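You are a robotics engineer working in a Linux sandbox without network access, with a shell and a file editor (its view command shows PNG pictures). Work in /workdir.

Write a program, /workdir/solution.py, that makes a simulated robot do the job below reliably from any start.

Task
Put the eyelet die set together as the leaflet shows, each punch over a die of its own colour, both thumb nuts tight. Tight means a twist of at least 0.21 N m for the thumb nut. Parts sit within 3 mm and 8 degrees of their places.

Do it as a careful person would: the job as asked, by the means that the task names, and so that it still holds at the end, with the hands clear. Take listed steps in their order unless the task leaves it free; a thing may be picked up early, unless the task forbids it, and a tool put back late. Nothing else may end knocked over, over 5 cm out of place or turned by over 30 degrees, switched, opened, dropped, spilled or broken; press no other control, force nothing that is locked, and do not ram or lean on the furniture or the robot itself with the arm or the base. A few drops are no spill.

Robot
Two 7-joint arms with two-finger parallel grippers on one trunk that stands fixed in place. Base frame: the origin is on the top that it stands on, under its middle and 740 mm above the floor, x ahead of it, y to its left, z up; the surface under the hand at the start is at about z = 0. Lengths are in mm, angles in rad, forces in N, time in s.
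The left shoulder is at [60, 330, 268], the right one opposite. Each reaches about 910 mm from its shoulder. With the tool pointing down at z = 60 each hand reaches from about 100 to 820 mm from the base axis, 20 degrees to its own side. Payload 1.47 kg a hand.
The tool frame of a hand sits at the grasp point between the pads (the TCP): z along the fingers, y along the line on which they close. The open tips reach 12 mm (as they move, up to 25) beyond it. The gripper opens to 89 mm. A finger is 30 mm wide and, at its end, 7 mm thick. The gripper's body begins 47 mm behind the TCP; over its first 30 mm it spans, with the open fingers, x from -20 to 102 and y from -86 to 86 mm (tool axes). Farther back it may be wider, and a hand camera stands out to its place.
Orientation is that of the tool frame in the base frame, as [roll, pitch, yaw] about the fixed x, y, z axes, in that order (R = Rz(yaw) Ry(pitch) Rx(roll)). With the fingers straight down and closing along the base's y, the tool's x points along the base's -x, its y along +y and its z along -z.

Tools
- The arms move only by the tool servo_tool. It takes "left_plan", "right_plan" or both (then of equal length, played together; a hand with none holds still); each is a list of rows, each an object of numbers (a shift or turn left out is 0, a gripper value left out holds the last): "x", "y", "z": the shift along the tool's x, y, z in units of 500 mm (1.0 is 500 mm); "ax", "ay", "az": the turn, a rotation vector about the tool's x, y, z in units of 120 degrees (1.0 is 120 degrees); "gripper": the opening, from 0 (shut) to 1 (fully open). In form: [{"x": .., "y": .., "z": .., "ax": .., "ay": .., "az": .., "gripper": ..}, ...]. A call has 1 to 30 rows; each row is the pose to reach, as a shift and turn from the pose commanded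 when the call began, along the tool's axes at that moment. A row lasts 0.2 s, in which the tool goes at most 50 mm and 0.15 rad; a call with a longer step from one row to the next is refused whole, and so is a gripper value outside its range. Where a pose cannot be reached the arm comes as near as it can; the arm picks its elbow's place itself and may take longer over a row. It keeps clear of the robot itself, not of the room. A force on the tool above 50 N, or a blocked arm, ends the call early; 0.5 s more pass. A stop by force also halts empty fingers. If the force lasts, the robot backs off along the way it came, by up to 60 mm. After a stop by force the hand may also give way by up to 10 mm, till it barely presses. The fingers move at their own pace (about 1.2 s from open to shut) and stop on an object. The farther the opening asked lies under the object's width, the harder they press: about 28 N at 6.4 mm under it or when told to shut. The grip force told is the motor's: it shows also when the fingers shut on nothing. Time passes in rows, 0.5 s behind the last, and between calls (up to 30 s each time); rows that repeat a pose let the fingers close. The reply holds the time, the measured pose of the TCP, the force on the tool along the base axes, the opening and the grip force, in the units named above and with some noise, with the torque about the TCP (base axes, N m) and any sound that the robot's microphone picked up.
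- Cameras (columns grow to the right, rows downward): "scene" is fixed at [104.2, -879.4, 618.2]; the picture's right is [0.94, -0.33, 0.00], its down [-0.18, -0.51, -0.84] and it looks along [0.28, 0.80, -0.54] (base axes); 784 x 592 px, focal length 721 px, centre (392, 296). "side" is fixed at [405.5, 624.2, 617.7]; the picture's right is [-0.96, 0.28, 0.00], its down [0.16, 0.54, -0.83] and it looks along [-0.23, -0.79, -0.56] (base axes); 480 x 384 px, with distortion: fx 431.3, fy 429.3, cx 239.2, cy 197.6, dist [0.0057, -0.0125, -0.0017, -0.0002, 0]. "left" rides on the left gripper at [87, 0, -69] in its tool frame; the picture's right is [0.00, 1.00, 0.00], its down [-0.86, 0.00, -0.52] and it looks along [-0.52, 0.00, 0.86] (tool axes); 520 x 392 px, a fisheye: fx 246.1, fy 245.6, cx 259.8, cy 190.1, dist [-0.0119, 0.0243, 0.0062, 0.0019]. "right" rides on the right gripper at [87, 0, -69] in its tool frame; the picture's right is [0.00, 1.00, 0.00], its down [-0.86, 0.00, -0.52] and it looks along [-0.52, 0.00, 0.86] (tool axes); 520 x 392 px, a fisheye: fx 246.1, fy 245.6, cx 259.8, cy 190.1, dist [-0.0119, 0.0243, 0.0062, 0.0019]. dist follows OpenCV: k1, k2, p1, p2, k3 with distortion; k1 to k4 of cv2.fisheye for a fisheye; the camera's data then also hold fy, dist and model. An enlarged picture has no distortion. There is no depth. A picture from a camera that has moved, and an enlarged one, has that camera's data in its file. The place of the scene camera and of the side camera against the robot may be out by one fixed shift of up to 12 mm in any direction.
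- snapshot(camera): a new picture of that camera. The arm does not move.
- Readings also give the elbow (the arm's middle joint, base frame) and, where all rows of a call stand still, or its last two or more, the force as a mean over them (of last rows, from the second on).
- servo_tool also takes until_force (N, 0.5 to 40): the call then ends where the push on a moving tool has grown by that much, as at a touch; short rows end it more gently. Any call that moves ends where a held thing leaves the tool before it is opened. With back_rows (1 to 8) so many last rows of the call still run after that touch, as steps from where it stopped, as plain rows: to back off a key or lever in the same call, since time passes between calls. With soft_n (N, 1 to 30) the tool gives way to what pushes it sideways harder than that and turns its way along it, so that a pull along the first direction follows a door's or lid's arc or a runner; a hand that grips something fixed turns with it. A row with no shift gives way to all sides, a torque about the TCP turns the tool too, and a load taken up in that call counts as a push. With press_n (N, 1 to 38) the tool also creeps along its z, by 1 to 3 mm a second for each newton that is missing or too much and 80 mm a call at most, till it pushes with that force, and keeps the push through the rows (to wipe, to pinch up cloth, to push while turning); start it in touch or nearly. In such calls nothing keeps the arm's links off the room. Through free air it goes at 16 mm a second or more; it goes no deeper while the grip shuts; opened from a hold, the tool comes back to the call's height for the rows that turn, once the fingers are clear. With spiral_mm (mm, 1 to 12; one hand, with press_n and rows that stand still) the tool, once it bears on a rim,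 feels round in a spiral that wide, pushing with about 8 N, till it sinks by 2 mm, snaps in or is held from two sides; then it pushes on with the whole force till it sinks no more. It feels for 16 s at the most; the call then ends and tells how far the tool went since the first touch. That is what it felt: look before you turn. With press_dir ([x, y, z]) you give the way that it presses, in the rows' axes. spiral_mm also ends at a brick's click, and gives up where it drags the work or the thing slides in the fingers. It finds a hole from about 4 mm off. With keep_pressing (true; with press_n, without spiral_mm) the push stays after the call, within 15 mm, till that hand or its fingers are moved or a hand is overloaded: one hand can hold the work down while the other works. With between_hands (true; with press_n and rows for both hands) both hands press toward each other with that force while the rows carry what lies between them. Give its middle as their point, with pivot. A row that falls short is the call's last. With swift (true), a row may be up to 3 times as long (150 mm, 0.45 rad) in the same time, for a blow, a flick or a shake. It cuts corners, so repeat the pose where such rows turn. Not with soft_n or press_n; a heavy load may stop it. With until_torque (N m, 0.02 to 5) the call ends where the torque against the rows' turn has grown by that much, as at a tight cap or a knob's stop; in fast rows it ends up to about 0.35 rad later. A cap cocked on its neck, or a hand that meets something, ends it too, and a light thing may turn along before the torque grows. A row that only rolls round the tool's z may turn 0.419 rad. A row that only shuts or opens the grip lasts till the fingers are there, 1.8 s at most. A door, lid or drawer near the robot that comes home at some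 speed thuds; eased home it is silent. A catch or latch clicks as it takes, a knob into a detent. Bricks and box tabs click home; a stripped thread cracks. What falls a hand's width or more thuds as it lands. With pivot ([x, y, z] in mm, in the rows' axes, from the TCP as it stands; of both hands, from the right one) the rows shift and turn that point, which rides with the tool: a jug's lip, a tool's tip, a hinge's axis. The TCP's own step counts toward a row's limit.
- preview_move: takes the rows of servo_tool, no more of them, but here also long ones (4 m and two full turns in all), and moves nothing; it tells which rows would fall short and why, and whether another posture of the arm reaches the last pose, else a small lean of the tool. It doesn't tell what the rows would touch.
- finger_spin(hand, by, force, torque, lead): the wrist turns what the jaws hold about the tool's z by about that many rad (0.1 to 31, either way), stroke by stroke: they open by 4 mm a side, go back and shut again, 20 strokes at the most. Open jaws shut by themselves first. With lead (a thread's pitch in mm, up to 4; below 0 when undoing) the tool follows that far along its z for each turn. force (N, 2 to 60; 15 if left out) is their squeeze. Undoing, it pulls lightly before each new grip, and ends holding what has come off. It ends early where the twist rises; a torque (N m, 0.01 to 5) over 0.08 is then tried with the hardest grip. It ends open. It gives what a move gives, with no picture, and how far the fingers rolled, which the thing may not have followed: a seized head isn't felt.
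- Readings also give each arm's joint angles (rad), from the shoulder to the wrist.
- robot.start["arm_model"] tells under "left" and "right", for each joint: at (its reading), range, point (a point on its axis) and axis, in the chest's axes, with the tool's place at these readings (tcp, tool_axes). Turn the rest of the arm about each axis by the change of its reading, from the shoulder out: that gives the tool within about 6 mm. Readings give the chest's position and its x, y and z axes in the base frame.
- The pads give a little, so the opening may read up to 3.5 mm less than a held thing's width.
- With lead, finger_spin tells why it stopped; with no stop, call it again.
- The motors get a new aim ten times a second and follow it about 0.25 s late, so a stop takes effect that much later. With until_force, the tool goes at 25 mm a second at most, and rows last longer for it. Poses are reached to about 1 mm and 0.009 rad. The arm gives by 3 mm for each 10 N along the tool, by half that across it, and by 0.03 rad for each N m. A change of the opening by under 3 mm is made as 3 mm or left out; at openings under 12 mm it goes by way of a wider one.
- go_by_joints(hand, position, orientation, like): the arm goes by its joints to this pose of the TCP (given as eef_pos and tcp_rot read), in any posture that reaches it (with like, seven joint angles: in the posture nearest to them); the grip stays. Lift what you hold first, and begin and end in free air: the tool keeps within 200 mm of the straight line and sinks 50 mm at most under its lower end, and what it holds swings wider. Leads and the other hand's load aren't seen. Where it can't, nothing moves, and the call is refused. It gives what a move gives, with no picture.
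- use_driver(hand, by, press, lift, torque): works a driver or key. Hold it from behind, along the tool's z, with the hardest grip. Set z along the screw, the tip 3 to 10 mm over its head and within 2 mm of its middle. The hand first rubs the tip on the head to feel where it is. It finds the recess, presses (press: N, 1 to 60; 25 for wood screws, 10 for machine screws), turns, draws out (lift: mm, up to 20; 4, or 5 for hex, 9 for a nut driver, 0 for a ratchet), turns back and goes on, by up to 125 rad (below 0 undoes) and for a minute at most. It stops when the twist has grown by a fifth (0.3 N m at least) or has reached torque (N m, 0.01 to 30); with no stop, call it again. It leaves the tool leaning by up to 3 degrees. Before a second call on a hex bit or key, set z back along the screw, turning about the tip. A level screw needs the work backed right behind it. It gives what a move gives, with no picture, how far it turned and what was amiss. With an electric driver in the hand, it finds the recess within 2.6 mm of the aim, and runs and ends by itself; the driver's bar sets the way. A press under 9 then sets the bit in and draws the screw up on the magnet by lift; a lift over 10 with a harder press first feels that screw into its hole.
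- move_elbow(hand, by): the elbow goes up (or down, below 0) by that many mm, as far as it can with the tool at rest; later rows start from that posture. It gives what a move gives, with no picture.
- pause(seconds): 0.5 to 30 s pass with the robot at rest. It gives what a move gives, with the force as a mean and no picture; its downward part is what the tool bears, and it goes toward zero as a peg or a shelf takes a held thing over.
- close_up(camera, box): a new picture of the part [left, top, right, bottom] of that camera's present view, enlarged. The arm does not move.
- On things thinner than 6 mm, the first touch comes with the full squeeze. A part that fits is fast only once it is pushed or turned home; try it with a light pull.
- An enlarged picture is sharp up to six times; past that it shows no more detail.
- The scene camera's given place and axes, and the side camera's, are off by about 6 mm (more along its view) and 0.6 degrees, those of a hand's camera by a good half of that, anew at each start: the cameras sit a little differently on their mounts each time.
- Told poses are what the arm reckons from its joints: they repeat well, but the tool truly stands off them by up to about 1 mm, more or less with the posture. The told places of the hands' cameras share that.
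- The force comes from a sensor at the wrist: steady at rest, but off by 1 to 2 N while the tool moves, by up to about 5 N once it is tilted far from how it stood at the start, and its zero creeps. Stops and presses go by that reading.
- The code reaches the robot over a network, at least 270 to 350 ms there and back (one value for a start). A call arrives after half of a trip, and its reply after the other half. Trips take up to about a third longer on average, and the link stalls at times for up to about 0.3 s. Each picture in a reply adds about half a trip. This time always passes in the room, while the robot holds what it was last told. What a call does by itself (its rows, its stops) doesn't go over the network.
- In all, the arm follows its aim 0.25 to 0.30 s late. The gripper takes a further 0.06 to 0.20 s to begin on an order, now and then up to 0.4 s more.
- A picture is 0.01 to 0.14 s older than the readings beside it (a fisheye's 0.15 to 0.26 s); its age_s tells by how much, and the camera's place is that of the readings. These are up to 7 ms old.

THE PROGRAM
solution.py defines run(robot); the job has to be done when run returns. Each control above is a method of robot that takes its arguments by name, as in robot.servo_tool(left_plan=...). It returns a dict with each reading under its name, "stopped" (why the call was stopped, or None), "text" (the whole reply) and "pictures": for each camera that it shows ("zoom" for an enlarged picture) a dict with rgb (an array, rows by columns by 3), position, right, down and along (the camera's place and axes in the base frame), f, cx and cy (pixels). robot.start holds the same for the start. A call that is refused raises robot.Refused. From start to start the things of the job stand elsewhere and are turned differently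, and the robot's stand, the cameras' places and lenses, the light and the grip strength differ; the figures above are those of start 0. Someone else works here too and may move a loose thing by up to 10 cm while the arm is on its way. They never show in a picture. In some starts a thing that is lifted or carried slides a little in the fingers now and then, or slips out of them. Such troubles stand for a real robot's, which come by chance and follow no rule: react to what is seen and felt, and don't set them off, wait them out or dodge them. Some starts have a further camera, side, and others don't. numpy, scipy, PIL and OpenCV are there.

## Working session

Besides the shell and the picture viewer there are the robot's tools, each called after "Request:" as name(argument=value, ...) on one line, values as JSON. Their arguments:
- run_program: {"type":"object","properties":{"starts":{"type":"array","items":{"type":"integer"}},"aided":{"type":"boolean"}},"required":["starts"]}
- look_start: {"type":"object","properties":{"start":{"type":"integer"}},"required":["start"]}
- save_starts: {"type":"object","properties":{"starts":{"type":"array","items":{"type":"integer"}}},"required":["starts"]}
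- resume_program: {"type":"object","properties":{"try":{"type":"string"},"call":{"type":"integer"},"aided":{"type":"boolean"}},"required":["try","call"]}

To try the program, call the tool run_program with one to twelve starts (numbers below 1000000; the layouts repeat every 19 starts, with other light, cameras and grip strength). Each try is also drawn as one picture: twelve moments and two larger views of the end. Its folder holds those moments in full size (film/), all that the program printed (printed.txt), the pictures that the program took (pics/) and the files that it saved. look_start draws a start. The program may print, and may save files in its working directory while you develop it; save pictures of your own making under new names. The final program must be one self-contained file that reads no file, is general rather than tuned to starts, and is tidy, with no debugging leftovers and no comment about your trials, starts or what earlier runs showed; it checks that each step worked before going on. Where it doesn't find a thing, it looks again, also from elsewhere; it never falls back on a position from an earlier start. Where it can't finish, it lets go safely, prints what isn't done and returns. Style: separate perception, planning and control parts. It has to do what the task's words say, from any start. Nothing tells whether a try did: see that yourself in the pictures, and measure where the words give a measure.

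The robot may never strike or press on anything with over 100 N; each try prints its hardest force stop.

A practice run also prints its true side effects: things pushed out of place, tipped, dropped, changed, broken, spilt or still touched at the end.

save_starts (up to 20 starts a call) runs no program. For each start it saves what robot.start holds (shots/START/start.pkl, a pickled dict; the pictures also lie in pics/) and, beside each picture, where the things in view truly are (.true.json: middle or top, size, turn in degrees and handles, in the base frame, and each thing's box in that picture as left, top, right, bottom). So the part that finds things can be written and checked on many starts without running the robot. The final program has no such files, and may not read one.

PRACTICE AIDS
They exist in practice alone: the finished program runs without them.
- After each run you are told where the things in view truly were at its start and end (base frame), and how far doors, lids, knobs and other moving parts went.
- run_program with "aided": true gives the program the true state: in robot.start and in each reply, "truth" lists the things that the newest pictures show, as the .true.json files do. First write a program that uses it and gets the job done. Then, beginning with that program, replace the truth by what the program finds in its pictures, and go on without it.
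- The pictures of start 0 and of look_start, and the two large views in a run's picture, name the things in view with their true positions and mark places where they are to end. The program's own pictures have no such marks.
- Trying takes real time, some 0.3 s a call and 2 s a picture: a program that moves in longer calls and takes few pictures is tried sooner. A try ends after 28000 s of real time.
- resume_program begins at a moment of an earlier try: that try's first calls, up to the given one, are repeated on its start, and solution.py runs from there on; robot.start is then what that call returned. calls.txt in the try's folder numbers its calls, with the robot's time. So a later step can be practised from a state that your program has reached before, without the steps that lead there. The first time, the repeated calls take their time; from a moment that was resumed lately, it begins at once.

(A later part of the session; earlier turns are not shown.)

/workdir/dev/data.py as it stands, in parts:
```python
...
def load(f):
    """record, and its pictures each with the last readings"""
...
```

View /workdir/start0/pics/000_scene.png

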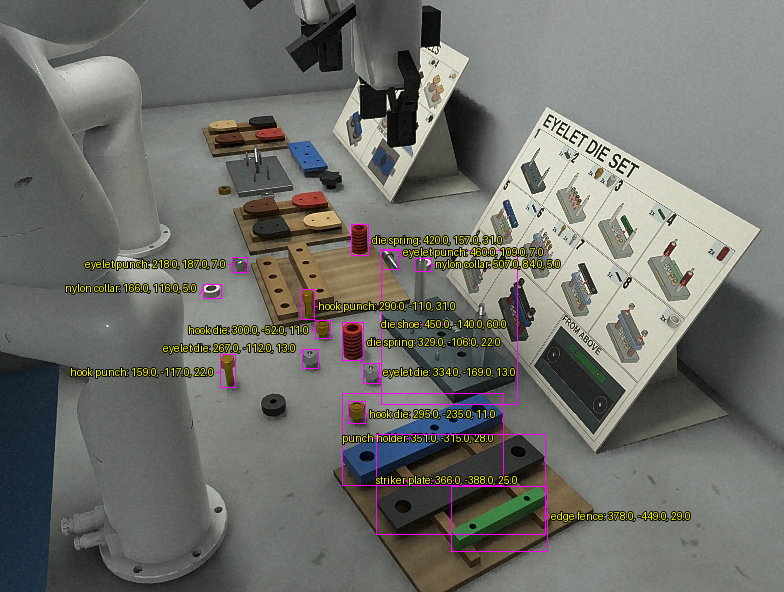

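```bash
cd /workdir && cat dev/fake.py; head -20 dev/data.py; tail -n +2 dev/main_close.py | cut -c1-200
```

```text
"""a kinematic stand-in for the robot, to shake out the code offline"""
import pickle, numpy as np
from scipy.spatial.transform import Rotation
class Fake:
    class Refused(Exception): pass
    def __init__(s, n, S):
        s.S=S; s.start=pickle.load(open(f'/workdir/shots/{n}/start.pkl','rb')); s.start['truth']=[dict(name='die shoe',centre=[321,-100,60])]
        s.st={k:v for k,v in s.start.items() if k not in('pictures','arm_model')}; s.k={d:S.Kinematics(s.start,d) for d in('left','right')}
    def set(s,d,T):
        s.st[d+'_eef_pos']=T[:3,3].tolist(); s.st[d+'_tcp_rot']=Rotation.from_matrix(T[:3,:3]).as_euler('xyz').tolist()
        s.st[d+'_joint angles']=s.k[d].solve(T[None])[0][0].tolist()
    def servo_tool(s,**kw):
        S=s.S
        for d in('left','right'):
            if d+'_plan' in kw:
                rows=kw[d+'_plan']; assert 1<=len(rows)<=30
                T0=S.pose(Rotation.from_euler('xyz',s.st[d+'_tcp_rot']).as_matrix(),s.st[d+'_eef_pos']); P=T0
                for r in rows:
                    T=T0@S.from_twist(np.array([r['x']*500,r['y']*500,r['z']*500,r['ax']*2.0944,r['ay']*2.0944,r['az']*2.0944]))
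                    D=S.inverse(P)@T; assert S.norm(D[:3,3])<=50 and S.norm(S.rotation_vector(D))<=.15; P=T
                s.set(d,P); s.st['t']+=.2*len(rows)+.9
        return dict(s.st)
    def go_by_joints(s,hand,position,orientation,like):
        s.set(hand,s.S.pose(Rotation.from_euler('xyz',orientation).as_matrix(),position)); s.st['t']+=3; return dict(s.st)
    def close_up(s,camera,box):
        s.st['t']+=.5; return dict(s.st,pictures=dict(zoom={}))
import pickle, glob, cv2, numpy as np, sys
sys.path.insert(0,'/workdir/build')
np.set_printoptions(suppress=True,precision=2,linewidth=200)
def folder(n): return glob.glob(f'/workdir/runs/02[012]_start{n}')[0]
def load(f):
    """record, and its pictures each with the last readings"""
    if isinstance(f,int): f=folder(f)
    d=pickle.load(open(f+'/rec.pkl','rb')); files=sorted(glob.glob(f+'/pics/*_zoom.png'),key=lambda p:int(p.split('/')[-1].split('_')[0])); pics=[]; last=d['start']
    for k,(name,kw,r) in enumerate(d['log']):
        if not isinstance(r,dict): continue
        if name=='close_up':
            p=dict(r['pictures']['zoom']); p['file']=files[len(pics)] if len(pics)<len(files) else None; p['side']=kw['camera']; p['read']=last; p['call']=k; pics.append(p)
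        elif 'right_eef_pos' in r: last=r
    d['pics']=pics
    return d
def rgb(p):
    if 'rgb' not in p: p['rgb']=cv2.imread(p['file'])[:,:,::-1].copy()
    return p
def sheet(ims,cols,name='/workdir/view/m.png',size=None):
    if size: ims=[cv2.resize(i,None,fx=size/max(i.shape[:2]),fy=size/max(i.shape[:2]),interpolation=cv2.INTER_AREA if size<max(i.shape[:2]) else cv2.INTER_CUBIC) for i in ims]
def go(arm, goal, solids):
    route = plan_route(arm, goal, hand_body(FULL_GAP), solids + [HEADROOM])
    if route is None:
        print('no route', arm.side, goal[:3, 3].round()); return False
    s = arm.follow(route, gap=88.7)
    err = norm(arm.pose[:3, 3] - goal[:3, 3])
    if s or err > 3: print('go', arm.side, goal[:3, 3].round(), s, round(err, 1), arm.joints.round(2), route.postures[-1].round(2))
    return not s
def run(robot):
    robot = Recorder(robot); tags = []
    try:
        arms = {s: Arm(robot, s) for s in ('right', 'left')}
        SH = {s.name: s for s in (LEAFLET, SHOE, TOOL_BOARD, HEEL_BOARD, RACK, *PLATES)}
        tr = robot.start['truth']
        large, nuts = LAYOUTS[tuple([t for t in tr if t['name'] == 'die shoe'][0]['centre'][:2])]
        solids = [TABLE, *TRUNK] + solids_of([Thing(SH[a], np.array(b)) for a, b in large])
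        targets = [np.array(t['centre']) for t in tr if t['name'] not in SH] + [np.array(c) for c in nuts]
        go(arms['left'], arms['left'].park, solids)
        for side in ('right', 'left'):
            arm = arms[side]
            for target in sorted([t for t in targets if (t[1] > 70) == (side == 'left')], key=lambda t: t[0]):
                looks = plan_looks(arm, target, 240, 3, solids)
                if len(looks) < 3: print('looks', len(looks), target)
                for T in looks:
                    if go(arm, T, solids): arm.picture(target, 85); tags.append(('close', side, target))
            go(arm, arm.park, solids)
        print('done', robot.t)
    except Exception:
        traceback.print_exc(file=__import__('sys').stdout)
    finally:
        robot.save(tags)
```

```bash
cd /workdir && cat > /tmp/t.py <<'E'
import sys; sys.path.insert(0,'/workdir/dev')
from data import *
d=load(4)
for t in d['start']['truth'][:3]: print(t)
print([ (t['name']) for t in d['start']['truth']])
print({k:v for k,v in d['start'].items() if k not in('truth','pictures','arm_model','text')}.keys())
print(d['start']['arm_model']['right']['range'])
E
python3 /tmp/t.py; ls runs/012_start4 runs/016_start4; cat runs/016_start4/printed.txt | cut -c1-250 | tail -40
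```

```text
{'name': 'die shoe', 'centre': [321.0, -100.0, 60.0], 'size': [200.0, 95.0, 121.0], 'yaw': -90.0, 'tilt': 0, 'foot_top_z': [0.0, 121.0]}
{'name': 'eyelet die', 'centre': [500.0, 9.0, 13.0], 'size': [20.0, 20.0, 26.0], 'yaw': -159.0, 'tilt': 0, 'foot_top_z': [0.0, 26.0]}
{'name': 'eyelet punch', 'centre': [192.0, 255.0, 7.0], 'size': [18.0, 18.0, 44.0], 'yaw': 28.0, 'tilt': 81, 'foot_top_z': [-5.0, 20.0]}
['die shoe', 'eyelet die', 'eyelet punch', 'eyelet die', 'eyelet punch', 'hook die', 'hook punch', 'hook die', 'hook punch', 'die spring', 'nylon collar', 'die spring', 'nylon collar', 'punch holder', 'striker plate', 'edge fence']
dict_keys(['stopped', 't', 'left_eef_pos', 'left_tcp_rot', 'left_ft_force', 'left_moment', 'left_finger_gap', 'left_finger_force', 'left_joint angles', 'left_elbow', 'right_eef_pos', 'right_tcp_rot', 'right_ft_force', 'right_moment', 'right_finger_gap', 'right_finger_force', 'right_joint angles', 'right_elbow', 'chest position', 'chest axes'])
[[-3.05433, 3.05433], [-2.02458, 2.05949], [-3.05433, 3.05433], [-0.05236, 3.15905], [-3.05433, 3.05433], [-1.65806, 3.10669], [-3.05433, 3.05433]]
runs/012_start4:
calls.txt
film
film.png
log.pkl
pics
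printed.txt
solution.py

runs/016_start4:
calls.txt
film
film.png
log.pkl
pics
printed.txt
solution.py
spin: t=729.1 stop=the twist at the wrist rose to the torque asked for p=[315.6, -176.2, 127.2] F=[-0.5, 0.2, 0.4] M=[-0.02, -0.07, 0.0] gap=44.9 gf=0.0 ['fingers rolled: 7.645', 'strokes: 6', 'stopped: the twist at the wrist rose to the torque asked
73.69722175598145 [-3.141, 0.004, -0.698] [0.15, -0.478, 0.408, 2.773, 0.255, 0.831, 1.04]
```

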